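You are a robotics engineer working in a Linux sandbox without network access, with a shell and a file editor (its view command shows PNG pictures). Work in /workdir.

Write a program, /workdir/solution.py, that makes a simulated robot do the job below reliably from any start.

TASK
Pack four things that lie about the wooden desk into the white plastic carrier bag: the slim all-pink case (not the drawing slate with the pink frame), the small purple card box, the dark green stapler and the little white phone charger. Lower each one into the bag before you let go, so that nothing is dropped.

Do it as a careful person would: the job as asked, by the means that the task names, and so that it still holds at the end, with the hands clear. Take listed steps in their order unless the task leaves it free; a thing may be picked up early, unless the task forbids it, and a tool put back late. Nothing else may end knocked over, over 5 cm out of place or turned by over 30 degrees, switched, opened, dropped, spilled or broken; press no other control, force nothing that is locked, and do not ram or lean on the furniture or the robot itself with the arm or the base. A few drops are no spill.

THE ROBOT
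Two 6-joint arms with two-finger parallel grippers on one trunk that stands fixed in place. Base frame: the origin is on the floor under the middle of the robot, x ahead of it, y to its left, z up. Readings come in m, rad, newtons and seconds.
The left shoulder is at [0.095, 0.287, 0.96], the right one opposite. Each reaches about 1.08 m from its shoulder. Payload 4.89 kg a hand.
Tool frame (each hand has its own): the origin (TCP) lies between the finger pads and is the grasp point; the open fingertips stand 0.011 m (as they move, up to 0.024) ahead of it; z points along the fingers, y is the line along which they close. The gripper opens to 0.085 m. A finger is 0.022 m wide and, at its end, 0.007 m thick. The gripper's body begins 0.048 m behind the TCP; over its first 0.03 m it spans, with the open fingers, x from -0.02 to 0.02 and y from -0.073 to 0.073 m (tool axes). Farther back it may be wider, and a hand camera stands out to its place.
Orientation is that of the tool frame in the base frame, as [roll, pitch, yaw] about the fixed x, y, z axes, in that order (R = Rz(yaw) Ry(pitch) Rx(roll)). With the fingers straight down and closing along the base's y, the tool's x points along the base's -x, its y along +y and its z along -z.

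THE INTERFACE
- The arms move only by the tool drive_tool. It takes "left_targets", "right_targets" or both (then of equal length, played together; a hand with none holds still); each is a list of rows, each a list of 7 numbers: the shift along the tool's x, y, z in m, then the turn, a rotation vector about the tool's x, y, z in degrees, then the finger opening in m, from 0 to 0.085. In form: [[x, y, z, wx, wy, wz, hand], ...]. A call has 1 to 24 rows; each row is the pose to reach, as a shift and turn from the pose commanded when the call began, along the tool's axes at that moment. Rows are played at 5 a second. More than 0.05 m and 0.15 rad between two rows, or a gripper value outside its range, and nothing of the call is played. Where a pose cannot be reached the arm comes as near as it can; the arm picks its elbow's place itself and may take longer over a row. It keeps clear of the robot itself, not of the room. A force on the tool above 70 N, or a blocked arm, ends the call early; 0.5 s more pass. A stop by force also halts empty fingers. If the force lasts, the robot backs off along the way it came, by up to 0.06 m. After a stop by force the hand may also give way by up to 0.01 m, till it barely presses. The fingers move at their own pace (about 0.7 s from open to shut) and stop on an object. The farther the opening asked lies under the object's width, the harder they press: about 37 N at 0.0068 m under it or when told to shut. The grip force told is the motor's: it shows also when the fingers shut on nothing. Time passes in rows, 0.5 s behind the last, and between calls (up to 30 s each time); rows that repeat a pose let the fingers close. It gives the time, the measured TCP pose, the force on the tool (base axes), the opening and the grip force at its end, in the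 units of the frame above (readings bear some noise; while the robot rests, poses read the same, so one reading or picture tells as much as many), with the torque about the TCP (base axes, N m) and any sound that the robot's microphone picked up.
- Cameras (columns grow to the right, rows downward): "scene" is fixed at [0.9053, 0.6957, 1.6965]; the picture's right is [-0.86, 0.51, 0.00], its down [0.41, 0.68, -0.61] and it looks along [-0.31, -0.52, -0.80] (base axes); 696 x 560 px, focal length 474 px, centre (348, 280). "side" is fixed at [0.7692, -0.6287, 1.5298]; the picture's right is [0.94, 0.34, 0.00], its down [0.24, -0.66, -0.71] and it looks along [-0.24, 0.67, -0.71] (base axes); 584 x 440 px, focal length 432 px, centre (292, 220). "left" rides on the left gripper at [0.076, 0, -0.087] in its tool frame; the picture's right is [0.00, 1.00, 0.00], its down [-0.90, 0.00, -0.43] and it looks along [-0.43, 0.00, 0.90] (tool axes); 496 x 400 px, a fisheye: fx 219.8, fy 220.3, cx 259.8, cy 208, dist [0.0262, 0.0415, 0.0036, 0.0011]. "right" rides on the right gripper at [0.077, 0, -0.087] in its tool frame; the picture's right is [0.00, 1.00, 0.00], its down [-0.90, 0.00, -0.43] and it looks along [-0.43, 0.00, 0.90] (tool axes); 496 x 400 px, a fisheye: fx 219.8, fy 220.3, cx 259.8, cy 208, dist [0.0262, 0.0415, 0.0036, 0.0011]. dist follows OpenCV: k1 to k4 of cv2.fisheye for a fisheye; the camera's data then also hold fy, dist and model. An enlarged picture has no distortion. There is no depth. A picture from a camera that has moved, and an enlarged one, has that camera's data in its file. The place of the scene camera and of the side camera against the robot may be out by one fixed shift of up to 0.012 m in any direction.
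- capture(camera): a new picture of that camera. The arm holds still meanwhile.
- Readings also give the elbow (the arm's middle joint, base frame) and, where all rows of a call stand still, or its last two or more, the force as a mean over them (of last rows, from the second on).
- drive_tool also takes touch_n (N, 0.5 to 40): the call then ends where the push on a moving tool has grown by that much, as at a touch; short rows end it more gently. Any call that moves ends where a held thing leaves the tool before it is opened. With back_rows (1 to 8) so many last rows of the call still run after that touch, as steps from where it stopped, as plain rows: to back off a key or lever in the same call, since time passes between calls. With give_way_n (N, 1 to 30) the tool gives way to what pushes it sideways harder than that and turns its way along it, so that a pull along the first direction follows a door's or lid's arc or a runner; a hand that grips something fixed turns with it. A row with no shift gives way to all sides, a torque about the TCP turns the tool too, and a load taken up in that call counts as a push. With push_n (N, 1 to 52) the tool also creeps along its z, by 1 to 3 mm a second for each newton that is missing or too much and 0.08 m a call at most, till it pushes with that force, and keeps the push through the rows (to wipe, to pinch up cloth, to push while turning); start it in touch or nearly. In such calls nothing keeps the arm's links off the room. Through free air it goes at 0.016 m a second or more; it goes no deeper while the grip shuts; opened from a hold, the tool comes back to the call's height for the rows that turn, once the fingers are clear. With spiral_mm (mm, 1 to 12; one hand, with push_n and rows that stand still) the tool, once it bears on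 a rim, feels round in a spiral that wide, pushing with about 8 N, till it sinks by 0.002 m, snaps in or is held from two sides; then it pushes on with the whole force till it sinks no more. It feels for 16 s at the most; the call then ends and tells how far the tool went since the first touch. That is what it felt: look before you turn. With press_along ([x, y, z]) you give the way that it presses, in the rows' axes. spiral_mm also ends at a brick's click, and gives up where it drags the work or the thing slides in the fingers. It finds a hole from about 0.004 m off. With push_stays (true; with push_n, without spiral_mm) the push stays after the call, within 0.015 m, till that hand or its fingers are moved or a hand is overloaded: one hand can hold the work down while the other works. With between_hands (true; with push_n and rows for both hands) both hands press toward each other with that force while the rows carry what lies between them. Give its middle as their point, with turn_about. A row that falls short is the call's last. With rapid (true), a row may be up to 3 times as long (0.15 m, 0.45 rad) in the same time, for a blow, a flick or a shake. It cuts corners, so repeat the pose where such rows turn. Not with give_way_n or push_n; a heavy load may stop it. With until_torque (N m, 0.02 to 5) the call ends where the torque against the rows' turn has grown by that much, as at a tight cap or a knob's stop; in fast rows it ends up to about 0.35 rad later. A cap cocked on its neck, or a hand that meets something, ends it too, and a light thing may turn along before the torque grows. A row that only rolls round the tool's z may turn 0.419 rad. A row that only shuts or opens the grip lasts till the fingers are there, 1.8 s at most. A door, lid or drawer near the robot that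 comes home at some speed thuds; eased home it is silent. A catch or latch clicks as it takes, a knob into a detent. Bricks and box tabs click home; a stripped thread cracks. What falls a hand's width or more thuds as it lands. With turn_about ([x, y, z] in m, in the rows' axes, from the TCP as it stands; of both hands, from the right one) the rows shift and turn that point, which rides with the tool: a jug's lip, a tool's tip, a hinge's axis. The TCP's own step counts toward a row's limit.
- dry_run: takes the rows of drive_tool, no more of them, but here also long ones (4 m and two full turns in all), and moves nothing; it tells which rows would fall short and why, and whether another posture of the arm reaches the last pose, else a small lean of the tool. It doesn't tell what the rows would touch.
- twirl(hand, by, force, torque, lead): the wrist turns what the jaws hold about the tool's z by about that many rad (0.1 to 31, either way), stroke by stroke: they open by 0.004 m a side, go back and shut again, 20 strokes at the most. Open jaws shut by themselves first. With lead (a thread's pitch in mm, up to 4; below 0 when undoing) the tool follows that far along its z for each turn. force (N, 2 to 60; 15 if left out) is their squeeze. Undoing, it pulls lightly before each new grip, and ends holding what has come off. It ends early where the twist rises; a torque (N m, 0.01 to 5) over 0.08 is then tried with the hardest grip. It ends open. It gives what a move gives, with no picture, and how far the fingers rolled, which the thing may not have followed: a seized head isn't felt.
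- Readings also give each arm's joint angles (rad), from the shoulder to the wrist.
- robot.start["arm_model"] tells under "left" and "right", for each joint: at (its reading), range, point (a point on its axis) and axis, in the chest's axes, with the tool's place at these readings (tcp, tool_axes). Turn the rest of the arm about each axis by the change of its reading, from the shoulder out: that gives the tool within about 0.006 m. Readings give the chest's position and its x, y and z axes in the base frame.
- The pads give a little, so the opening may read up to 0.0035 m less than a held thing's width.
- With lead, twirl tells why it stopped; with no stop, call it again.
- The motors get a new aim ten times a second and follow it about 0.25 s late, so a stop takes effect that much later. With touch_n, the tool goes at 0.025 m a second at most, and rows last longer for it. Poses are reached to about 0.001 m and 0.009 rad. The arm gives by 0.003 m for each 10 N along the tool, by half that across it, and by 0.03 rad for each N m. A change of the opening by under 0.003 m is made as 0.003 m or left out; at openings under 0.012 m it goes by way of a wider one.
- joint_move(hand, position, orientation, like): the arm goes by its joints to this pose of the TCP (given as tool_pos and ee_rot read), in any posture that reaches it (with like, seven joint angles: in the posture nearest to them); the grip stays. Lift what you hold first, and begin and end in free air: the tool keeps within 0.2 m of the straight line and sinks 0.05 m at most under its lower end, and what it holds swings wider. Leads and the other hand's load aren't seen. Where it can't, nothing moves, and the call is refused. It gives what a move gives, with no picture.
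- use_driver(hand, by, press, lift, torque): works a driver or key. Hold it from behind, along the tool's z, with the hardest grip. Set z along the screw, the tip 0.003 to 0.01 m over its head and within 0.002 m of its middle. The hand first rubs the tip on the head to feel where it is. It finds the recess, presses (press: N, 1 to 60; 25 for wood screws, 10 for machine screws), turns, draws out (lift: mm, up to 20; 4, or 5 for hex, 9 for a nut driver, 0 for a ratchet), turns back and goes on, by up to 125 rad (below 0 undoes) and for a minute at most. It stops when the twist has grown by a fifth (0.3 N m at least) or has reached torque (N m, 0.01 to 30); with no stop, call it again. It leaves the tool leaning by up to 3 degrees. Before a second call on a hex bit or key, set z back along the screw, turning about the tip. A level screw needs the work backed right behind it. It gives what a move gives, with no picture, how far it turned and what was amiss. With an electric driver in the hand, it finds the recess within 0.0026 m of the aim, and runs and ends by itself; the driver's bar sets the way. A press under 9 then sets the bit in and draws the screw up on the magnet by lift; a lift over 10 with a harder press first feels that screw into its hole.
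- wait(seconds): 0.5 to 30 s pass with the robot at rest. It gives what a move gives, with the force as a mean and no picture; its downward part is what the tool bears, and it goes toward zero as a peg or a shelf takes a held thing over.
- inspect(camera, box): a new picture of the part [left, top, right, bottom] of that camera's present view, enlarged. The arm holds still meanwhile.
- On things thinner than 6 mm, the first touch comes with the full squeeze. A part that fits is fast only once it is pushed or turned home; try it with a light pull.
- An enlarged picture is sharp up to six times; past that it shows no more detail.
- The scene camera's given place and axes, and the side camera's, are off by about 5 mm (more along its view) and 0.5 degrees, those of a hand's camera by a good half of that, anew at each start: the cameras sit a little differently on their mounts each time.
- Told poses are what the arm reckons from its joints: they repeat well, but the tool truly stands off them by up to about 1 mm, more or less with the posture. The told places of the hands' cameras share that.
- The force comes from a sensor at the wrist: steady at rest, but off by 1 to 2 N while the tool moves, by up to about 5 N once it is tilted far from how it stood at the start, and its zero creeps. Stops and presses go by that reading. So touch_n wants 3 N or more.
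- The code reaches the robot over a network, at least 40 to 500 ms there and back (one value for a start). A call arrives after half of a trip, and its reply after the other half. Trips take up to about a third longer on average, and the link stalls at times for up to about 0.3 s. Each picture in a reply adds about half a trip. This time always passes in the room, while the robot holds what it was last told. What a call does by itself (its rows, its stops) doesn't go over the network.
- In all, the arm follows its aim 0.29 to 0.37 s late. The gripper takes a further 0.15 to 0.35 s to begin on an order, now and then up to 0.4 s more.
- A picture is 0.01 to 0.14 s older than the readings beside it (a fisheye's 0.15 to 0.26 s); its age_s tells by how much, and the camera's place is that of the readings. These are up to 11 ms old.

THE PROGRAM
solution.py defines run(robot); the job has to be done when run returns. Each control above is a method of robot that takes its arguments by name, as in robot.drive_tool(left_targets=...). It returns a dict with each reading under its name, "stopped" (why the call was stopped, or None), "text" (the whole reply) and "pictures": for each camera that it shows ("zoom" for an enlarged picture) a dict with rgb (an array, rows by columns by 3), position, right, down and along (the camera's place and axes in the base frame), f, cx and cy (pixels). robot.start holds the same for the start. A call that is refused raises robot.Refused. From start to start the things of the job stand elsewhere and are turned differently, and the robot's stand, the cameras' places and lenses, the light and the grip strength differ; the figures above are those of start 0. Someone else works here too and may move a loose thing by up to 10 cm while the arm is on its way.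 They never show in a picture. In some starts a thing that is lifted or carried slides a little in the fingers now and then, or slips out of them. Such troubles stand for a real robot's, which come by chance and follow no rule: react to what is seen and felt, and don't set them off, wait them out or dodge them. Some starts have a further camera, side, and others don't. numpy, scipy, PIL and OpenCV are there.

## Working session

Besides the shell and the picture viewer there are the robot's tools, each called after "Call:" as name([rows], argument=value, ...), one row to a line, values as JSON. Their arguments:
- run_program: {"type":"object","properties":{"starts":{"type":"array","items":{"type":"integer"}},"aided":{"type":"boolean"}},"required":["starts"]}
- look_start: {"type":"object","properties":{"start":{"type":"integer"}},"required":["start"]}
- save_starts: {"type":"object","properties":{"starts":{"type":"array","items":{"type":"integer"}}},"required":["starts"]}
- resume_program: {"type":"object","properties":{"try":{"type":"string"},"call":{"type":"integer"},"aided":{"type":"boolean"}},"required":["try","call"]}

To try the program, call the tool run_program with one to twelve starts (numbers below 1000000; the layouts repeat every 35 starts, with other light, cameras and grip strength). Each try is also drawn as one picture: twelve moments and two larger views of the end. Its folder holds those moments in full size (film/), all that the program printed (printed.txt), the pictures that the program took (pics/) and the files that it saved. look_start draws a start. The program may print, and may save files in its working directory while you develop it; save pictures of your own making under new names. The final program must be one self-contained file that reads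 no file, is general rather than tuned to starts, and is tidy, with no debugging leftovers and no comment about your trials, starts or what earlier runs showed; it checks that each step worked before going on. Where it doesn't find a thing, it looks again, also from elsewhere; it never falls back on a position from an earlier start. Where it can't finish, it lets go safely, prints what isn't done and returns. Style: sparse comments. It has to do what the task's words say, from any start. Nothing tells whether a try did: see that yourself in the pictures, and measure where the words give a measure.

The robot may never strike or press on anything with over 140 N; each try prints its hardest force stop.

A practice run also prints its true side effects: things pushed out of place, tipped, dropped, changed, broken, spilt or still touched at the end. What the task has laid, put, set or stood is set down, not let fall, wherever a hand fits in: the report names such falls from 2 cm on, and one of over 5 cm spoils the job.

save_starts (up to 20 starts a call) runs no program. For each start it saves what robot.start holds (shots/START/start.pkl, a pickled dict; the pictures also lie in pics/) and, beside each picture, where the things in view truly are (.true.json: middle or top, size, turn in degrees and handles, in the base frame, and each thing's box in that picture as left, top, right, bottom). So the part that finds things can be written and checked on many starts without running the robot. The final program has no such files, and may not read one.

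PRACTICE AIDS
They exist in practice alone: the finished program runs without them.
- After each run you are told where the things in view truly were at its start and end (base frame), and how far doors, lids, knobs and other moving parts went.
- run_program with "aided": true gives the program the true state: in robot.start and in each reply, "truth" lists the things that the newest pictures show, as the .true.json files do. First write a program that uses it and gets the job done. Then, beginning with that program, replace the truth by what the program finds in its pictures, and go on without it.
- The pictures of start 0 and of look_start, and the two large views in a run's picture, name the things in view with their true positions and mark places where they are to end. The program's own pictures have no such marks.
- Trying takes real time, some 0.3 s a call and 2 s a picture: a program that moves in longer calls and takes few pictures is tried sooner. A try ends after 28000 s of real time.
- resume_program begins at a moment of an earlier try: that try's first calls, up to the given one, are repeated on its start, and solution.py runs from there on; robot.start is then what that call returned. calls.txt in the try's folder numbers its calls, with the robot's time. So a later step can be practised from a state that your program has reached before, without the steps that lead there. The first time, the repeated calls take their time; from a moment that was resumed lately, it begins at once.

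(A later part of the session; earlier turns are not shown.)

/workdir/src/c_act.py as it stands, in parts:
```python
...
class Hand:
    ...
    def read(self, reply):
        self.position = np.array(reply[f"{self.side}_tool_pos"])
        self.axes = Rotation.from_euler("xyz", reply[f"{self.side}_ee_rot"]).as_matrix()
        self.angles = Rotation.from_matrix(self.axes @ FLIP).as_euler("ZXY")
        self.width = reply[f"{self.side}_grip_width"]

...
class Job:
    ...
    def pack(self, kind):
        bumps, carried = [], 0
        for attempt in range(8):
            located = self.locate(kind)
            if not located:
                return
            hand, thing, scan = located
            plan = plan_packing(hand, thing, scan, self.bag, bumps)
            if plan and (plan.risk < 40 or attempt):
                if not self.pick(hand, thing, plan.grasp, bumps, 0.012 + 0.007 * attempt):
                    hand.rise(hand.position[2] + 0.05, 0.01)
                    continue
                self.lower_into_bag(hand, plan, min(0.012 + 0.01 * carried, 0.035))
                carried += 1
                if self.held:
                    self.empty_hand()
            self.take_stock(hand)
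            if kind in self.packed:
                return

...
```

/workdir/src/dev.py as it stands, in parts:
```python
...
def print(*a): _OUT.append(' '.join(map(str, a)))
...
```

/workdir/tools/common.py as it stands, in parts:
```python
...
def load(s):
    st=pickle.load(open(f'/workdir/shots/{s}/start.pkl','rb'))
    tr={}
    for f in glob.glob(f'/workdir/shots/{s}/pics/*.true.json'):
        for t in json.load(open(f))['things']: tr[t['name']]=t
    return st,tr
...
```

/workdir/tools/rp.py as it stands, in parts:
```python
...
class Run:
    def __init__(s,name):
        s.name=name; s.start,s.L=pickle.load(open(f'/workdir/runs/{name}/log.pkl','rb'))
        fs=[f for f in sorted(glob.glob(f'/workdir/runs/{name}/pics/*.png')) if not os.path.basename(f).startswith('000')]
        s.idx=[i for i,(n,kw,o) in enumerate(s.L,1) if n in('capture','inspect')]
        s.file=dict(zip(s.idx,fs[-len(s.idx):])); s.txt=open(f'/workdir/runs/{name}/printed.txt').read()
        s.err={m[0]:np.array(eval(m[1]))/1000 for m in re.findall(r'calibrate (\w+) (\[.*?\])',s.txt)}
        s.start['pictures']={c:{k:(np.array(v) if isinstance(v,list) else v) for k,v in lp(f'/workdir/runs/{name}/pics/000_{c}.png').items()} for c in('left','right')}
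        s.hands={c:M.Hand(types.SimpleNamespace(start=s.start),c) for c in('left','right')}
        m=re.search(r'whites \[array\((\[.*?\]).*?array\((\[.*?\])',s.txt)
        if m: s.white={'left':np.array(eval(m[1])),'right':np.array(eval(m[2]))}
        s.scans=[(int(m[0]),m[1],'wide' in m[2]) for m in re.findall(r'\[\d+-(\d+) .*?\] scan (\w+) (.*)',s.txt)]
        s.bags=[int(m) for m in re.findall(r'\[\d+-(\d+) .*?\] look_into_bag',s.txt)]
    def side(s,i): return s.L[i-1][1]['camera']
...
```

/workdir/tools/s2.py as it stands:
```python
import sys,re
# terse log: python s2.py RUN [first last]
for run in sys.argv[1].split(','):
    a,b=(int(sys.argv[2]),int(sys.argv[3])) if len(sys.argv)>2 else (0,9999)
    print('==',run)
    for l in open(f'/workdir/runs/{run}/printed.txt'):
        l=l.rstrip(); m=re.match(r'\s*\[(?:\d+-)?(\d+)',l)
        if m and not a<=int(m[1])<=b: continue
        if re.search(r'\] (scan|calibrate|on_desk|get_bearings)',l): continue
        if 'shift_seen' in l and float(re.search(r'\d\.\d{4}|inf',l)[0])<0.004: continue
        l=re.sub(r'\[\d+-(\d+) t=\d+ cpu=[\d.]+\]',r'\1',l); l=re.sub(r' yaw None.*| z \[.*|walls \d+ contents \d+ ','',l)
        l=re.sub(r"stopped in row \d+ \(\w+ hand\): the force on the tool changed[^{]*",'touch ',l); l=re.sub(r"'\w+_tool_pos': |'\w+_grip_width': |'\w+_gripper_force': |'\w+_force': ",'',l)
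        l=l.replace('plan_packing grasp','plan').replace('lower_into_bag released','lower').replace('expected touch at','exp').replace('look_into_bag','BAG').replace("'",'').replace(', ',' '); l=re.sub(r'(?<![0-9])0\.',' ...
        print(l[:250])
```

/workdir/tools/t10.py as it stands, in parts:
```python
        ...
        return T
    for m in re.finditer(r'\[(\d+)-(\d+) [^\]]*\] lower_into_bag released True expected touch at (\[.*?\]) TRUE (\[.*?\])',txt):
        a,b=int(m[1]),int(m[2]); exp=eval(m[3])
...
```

View /workdir/viz/a.png

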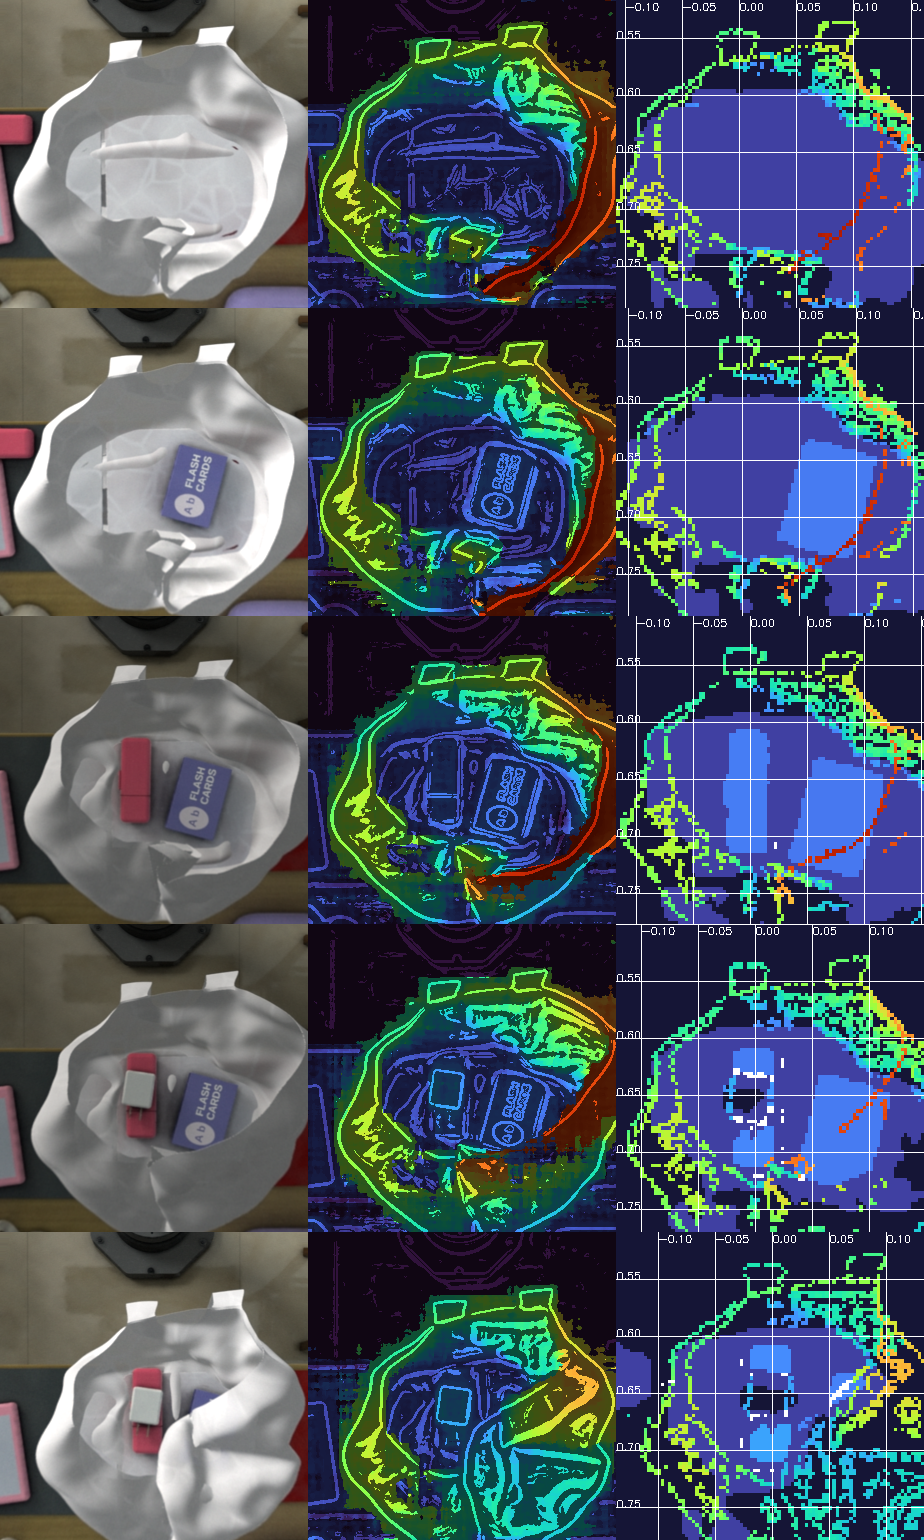

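```bash
cd /workdir/tools && cat > t30.py <<'EOF'
from rp import *
for a in sys.argv[1:]:
    name,lo,hi=a.split(':'); r=Run(name); prev=None; print(name)
    for i in range(int(lo),int(hi)):
        n,kw,o=r.L[i-1]; T={t['name']:t for t in o.get('truth',[])}
        b=T.get('white carrier bag')
        if not b: continue
        cur=(b['centre'],b['top_z'] if 'top_z' in b else b.get('foot_top_z'),b['corners'][1:3])
        side=[k.split('_')[0] for k in kw if k.endswith('_targets')]
        if cur!=prev: print(' ',i,n[:5],round(o.get('time',0)),o.get(side[0]+'_tool_pos') if side else '',o.get(side[0]+'_grip_width') if side else '',*cur)
        prev=cur
EOF
python t30.py 015_start58:132:192 | sed 's/, / /g; s/0\././g'; python tools/s2.py 2>/dev/null; python s2.py 012_start23 | sed -n 7,12p | cut -c1-200;  python t30.py 012_start23:100:125| sed 's/, / /g; s/0\././g'
```

```text
015_start58
  132 captu 0   [.696 .032 .778] .916 [[.738 .162 .778] [.54 .102 .825]]
  137 drive 226 [.6341 .028 .8834] .0359 [.696 .032 .778] .916 [[.738 .162 .778] [.541 .103 .825]]
  139 drive 234 [.6336 .0013 .7586] .0359 [.693 .031 .776] .917 [[.738 .166 .777] [.54 .097 .82]]
  140 drive 236 [.6336 .0014 .7585] .0456 [.693 .031 .775] .915 [[.738 .165 .778] [.539 .097 .818]]
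  141 drive 238 [.6334 .0097 .7977] .0456 [.693 .031 .775] .915 [[.738 .165 .779] [.539 .097 .818]]
  177 drive 298 [.6477 -.0003 .7829] .0412 [.692 .03 .775] .911 [[.737 .164 .781] [.535 .098 .814]]
  178 drive 300 [.6488 .008 .8221] .0412 [.69 .03 .774] .901 [[.735 .162 .784] [.53 .098 .808]]
  179 drive 303 [.6535 .0452 .9987] .0412 [.69 .03 .774] .901 [[.735 .162 .784] [.529 .098 .807]]
85 BAG mouth [.654 .024] top .916 seen [card box] TRUE [.696 .031 .778]
96 plan yaw -1.57 tilt .1 open .055 tips [-.03 .0 .0045] cost 5.6 | spot [.663 -.004 .733] yaw .00 roll -.21 cost 13.2 risk 5.9 clr {wall: [12 13 35 30 14 12] cont: [13 49 95 80 98 13]}
103 pick True width .0358 at [.6279 -.1545 .773] TRUE [.626 -.18 .758] yaw -90.0 tilt 0
  [109] STOP touch {[.6368 .0006 .7574] [-.2 .6 .4] .0358 38.7}
112 lower True exp [.6364 .0012 .7587] TRUE [.662 -.004 .74] yaw -3.0 tilt 0
122 BAG mouth [.638 .019] top .912 seen [card box pink case] TRUE [.692 .03 .775]
012_start23
  100 drive 168 [.628 -.1534 .765] .055 [.696 .031 .778] .917 [[.736 .162 .778] [.539 .099 .825]]
  108 drive 192 [.6365 .0037 .7737] .0358 [.696 .031 .778] .917 [[.736 .162 .778] [.539 .1 .825]]
  109 drive 195 [.6368 .0006 .7574] .0358 [.695 .03 .776] .916 [[.736 .16 .78] [.539 .097 .819]]
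  110 drive 196 [.6367 .0007 .7574] .0454 [.692 .031 .775] .913 [[.736 .164 .779] [.535 .099 .814]]
  111 drive 198 [.6366 .0091 .7964] .0454 [.692 .03 .775] .913 [[.736 .164 .78] [.535 .097 .814]]
  112 drive 202 [.6362 .0536 1.0021] .0454 [.692 .03 .775] .913 [[.736 .164 .78] [.534 .097 .814]]
```

```bash
cd /workdir/tools && cat > t31.py <<'EOF'
from rp import *
rows=[]
for d in sorted(glob.glob('/workdir/runs/01[1245]_*'))+sorted(glob.glob('/workdir/runs/010_start[238]')):
    name=os.path.basename(d); st,L=pickle.load(open(d+'/log.pkl','rb')); txt=open(d+'/printed.txt').read().split('\n')
    b0=np.array([t for t in st['truth'] if t['name']=='white carrier bag'][0]['centre'])*[1,1,0]-[.646,.032,0]
    j=[i for i,l in enumerate(txt) if 'released True' in l]
    if len(j)<2: continue
    out=[]
    for jj in j[:2]:
        m=re.search(r'TRUE (\[.*?\]) yaw (\S+)',txt[jj]); c=(np.array(eval(m[1]))-b0)*1000; pl=[l for l in txt[:jj] if 'plan_packing' in l][-1]
        out.append(f"{c[0]:.0f} {c[1]:3.0f} y{(float(m[2])+90)%180-90:4.0f} r{re.search(r'roll (\S+)',pl)[1]}")
    stop=[l for l in txt[:j[1]] if 'STOP' in l][-1]; z=eval(stop[stop.index('{'):]); z=[v for k,v in z.items() if k.endswith('pos')][0][2]
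    tops=[]
    for jj in j:
        l=[l for l in txt[jj:] if 'look_into_bag' in l][0]; tops.append(round(float(re.search(r' z (0\.\d+)',l)[1])*1000))
        if jj==j[1]: mouth=((np.array(eval(re.search(r'mouth (\[.*?\])',l)[1]))-b0[:2])*1000).round().astype(int)
    rows.append((tops[1],f'{name[-2:]} card {out[0]} | case {out[1]} z{z} | mouth {mouth} tops {tops}'))
for _,l in sorted(rows): print(l)
EOF
python t31.py
```

```text
23 card 632  75 y -18 r0.35 | case 612  -4 y  -3 r-0.21 z0.7574 | mouth [588  19] tops [917, 913, 912, 898]
58 card 633  75 y -15 r0.35 | case 611  -4 y  -1 r-0.21 z0.7586 | mouth [592  17] tops [916, 915, 901, 870]
53 card 629  72 y -17 r0.35 | case 607   1 y   0 r-0.14 z0.7569 | mouth [592  25] tops [918, 917, 918, 919]
59 card 626  79 y  -4 r0.35 | case 611  -4 y   7 r-0.21 z0.7575 | mouth [589  25] tops [916, 917, 918, 920]
18 card 632  76 y -19 r0.35 | case 605  -3 y  -3 r-0.21 z0.7577 | mouth [591  28] tops [917, 918, 918, 918]
44 card 630  75 y -18 r0.35 | case 613  -2 y   7 r-0.21 z0.757 | mouth [592  29] tops [917, 918, 917, 918]
11 card 629  71 y -17 r0.35 | case 611  -3 y   0 r-0.21 z0.76 | mouth [599  26] tops [918, 919, 918, 916]
41 card 631  74 y -18 r0.35 | case 609  -5 y  -4 r-0.21 z0.7574 | mouth [599  28] tops [917, 919, 920, 920]
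52 card 625  78 y  -4 r0.35 | case 611  -3 y   8 r-0.21 z0.7576 | mouth [593  28] tops [917, 919, 920, 920]
t2 card 626  74 y  -5 r0.35 | case 611  -1 y   7 r-0.21 z0.7602 | mouth [591  23] tops [917, 919, 919, 917]
12 card 629  69 y -17 r0.35 | case 610  -2 y  -9 r-0.14 z0.7609 | mouth [594  27] tops [918, 920, 920, 919]
14 card 630  70 y -17 r0.35 | case 609  -1 y  -1 r-0.14 z0.7562 | mouth [595  25] tops [918, 920, 921, 912]
17 card 629  70 y -18 r0.35 | case 610   0 y  -1 r-0.14 z0.7579 | mouth [597  28] tops [918, 920, 920, 920]
27 card 632  75 y -17 r0.35 | case 610  -2 y  -1 r-0.21 z0.7615 | mouth [597  25] tops [918, 920, 920, 920]
29 card 632  75 y -18 r0.35 | case 609  -1 y -26 r-0.14 z0.7583 | mouth [599  25] tops [916, 920, 920, 920]
37 card 632  76 y -17 r0.35 | case 609  -8 y  -3 r-0.21 z0.7567 | mouth [596  24] tops [918, 920, 921, 920]
39 card 631  70 y -18 r0.35 | case 612  -5 y  -1 r-0.21 z0.7581 | mouth [597  25] tops [918, 920, 921, 921]
42 card 630  71 y -17 r0.35 | case 609   0 y -10 r-0.14 z0.7572 | mouth [593  28] tops [918, 920, 920, 921]
43 card 632  78 y -15 r0.35 | case 611   1 y   8 r-0.21 z0.7589 | mouth [593  25] tops [917, 920, 920, 920]
45 card 632  75 y -17 r0.35 | case 612   0 y   0 r-0.14 z0.7579 | mouth [594  27] tops [917, 920, 920, 920]
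46 card 632  76 y -16 r0.35 | case 610  -1 y  -1 r-0.21 z0.7574 | mouth [595  23] tops [918, 920, 921, 921]
47 card 630  72 y -16 r0.35 | case 613  -2 y  -2 r-0.21 z0.758 | mouth [596  25] tops [918, 920, 920, 920]
50 card 631  73 y -18 r0.35 | case 613  -3 y   8 r-0.21 z0.7569 | mouth [595  25] tops [915, 920, 920, 920]
54 card 630  73 y -18 r0.35 | case 613  -3 y  -2 r-0.21 z0.7576 | mouth [600  26] tops [916, 920, 920, 920]
55 card 629  74 y -15 r0.35 | case 607  -1 y  -1 r-0.14 z0.758 | mouth [591  23] tops [914, 920, 920, 920]
t3 card 633  75 y -17 r0.35 | case 611  -2 y  -3 r-0.21 z0.7573 | mouth [594  28] tops [918, 920, 920, 875]
10 card 632  76 y -17 r0.35 | case 610  -2 y  -3 r-0.21 z0.7606 | mouth [597  26] tops [916, 921, 921, 921]
13 card 630  71 y -19 r0.35 | case 603  -6 y   0 r-0.21 z0.7611 | mouth [594  30] tops [918, 921, 921, 921]
15 card 632  76 y -14 r0.35 | case 613  -3 y   8 r-0.21 z0.7586 | mouth [601  24] tops [917, 921, 921, 921]
19 card 633  76 y -18 r0.35 | case 617  -4 y   7 r-0.21 z0.7577 | mouth [596  24] tops [917, 921, 921, 921]
21 card 629  76 y  -6 r0.35 | case 615  -7 y   8 r-0.21 z0.757 | mouth [592  24] tops [917, 921, 920, 919]
22 card 631  71 y -18 r0.35 | case 604  -5 y  -9 r-0.21 z0.7588 | mouth [601  31] tops [917, 921, 921, 921]
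25 card 607   3 y   0 r-0.14 | case 597  -1 y   0 r-0.14 z0.7555 | mouth [595  26] tops [921, 921, 921, 908]
26 card 631  72 y -17 r0.35 | case 607  -3 y  -9 r-0.21 z0.7598 | mouth [599  26] tops [918, 921, 920, 919]
28 card 631  74 y -19 r0.35 | case 614  -3 y   8 r-0.21 z0.7593 | mouth [597  25] tops [917, 921, 921, 921]
48 card 633  79 y -17 r0.35 | case 613   0 y   7 r-0.21 z0.7578 | mouth [593  25] tops [918, 921, 921, 903]
51 card 628  73 y -15 r0.35 | case 611  -2 y   8 r-0.21 z0.7597 | mouth [592  27] tops [915, 921, 921, 921]
56 card 631  75 y -17 r0.35 | case 614  -1 y   8 r-0.21 z0.7585 | mouth [597  25] tops [917, 921, 920, 920]
57 card 632  75 y -17 r0.35 | case 609  -3 y  -1 r-0.21 z0.7588 | mouth [601  25] tops [918, 921, 921, 921]
60 card 632  75 y -19 r0.35 | case 613  -3 y   8 r-0.21 z0.7593 | mouth [597  26] tops [917, 921, 921, 920]
16 card 629  75 y -17 r0.35 | case 610  -5 y   0 r-0.21 z0.7568 | mouth [597  21] tops [920, 922, 922, 880]
38 card 625  76 y  -7 r0.35 | case 606   2 y  -2 r-0.21 z0.7624 | mouth [594  25] tops [918, 922, 921, 920]
40 card 630  71 y -14 r0.35 | case 607  -7 y   7 r-0.21 z0.7576 | mouth [596  24] tops [916, 922, 922, 922]
49 card 632  77 y -18 r0.35 | case 616  -1 y   7 r-0.21 z0.7589 | mouth [599  26] tops [917, 922, 921, 921]
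t8 card 632  76 y -18 r0.35 | case 615  -1 y   8 r-0.21 z0.7614 | mouth [603  24] tops [917, 922, 922, 922]
```

```bash
cd /workdir; ls; ls src tools runs; wc -l src/*.py; cat src/mk.sh
```

```text
cache
pics
runs
shots
solution.py
src
start0
tools
viz
runs:
003_start0
004_start0
005_start0
006_start1
006_start6
007_start0
008_start0
008_start33
009_start0
009_start20
009_start24
009_start9
010_start2
010_start3
010_start4
010_start5
010_start7
010_start8
011_start10
011_start11
011_start12
011_start13
011_start14
011_start15
012_start16
012_start17
012_start18
012_start19
012_start21
012_start22
012_start23
012_start25
012_start26
012_start27
012_start28
012_start29
013_start30
013_start31
013_start32
013_start34
013_start35
013_start36
014_start37
014_start38
014_start39
014_start40
014_start41
014_start42
014_start43
014_start44
014_start45
014_start46
014_start47
014_start48
015_start49
015_start50
015_start51
015_start52
015_start53
015_start54
015_start55
015_start56
015_start57
015_start58
015_start59
015_start60

src:
a_see.py
b_find.py
c_act.py
dev.py
fault.py
main.py
mk.sh
mkf.sh

tools:
bagcloud.npy
clr.py
col.py
common.py
explore_base.py
fix.sh
lg.py
list.py
m.py
mp.py
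rp.py
s2.py
sm.sh
st2.py
st3.py
sweep.py
t1.py
t10.py
t11.py
t12.py
t13.py
t14.py
t15.py
t16.py
t17.py
t18.py
t19.py
t2.py
t20.py
t21.py
t22.py
t23.py
t24.py
t25.py
t26.py
t27.py
t28.py
t29.py
t3.py
t30.py
t31.py
t4.py
t5.py
t6.py
t7.py
t8.py
t9.py
walls.npy
  196 src/a_see.py
  379 src/b_find.py
  329 src/c_act.py
   72 src/dev.py
   32 src/fault.py
  904 src/main.py
 1912 total
cd /workdir/src; cat a_see.py b_find.py c_act.py > main.py; cat main.py dev.py > ../solution.py
```

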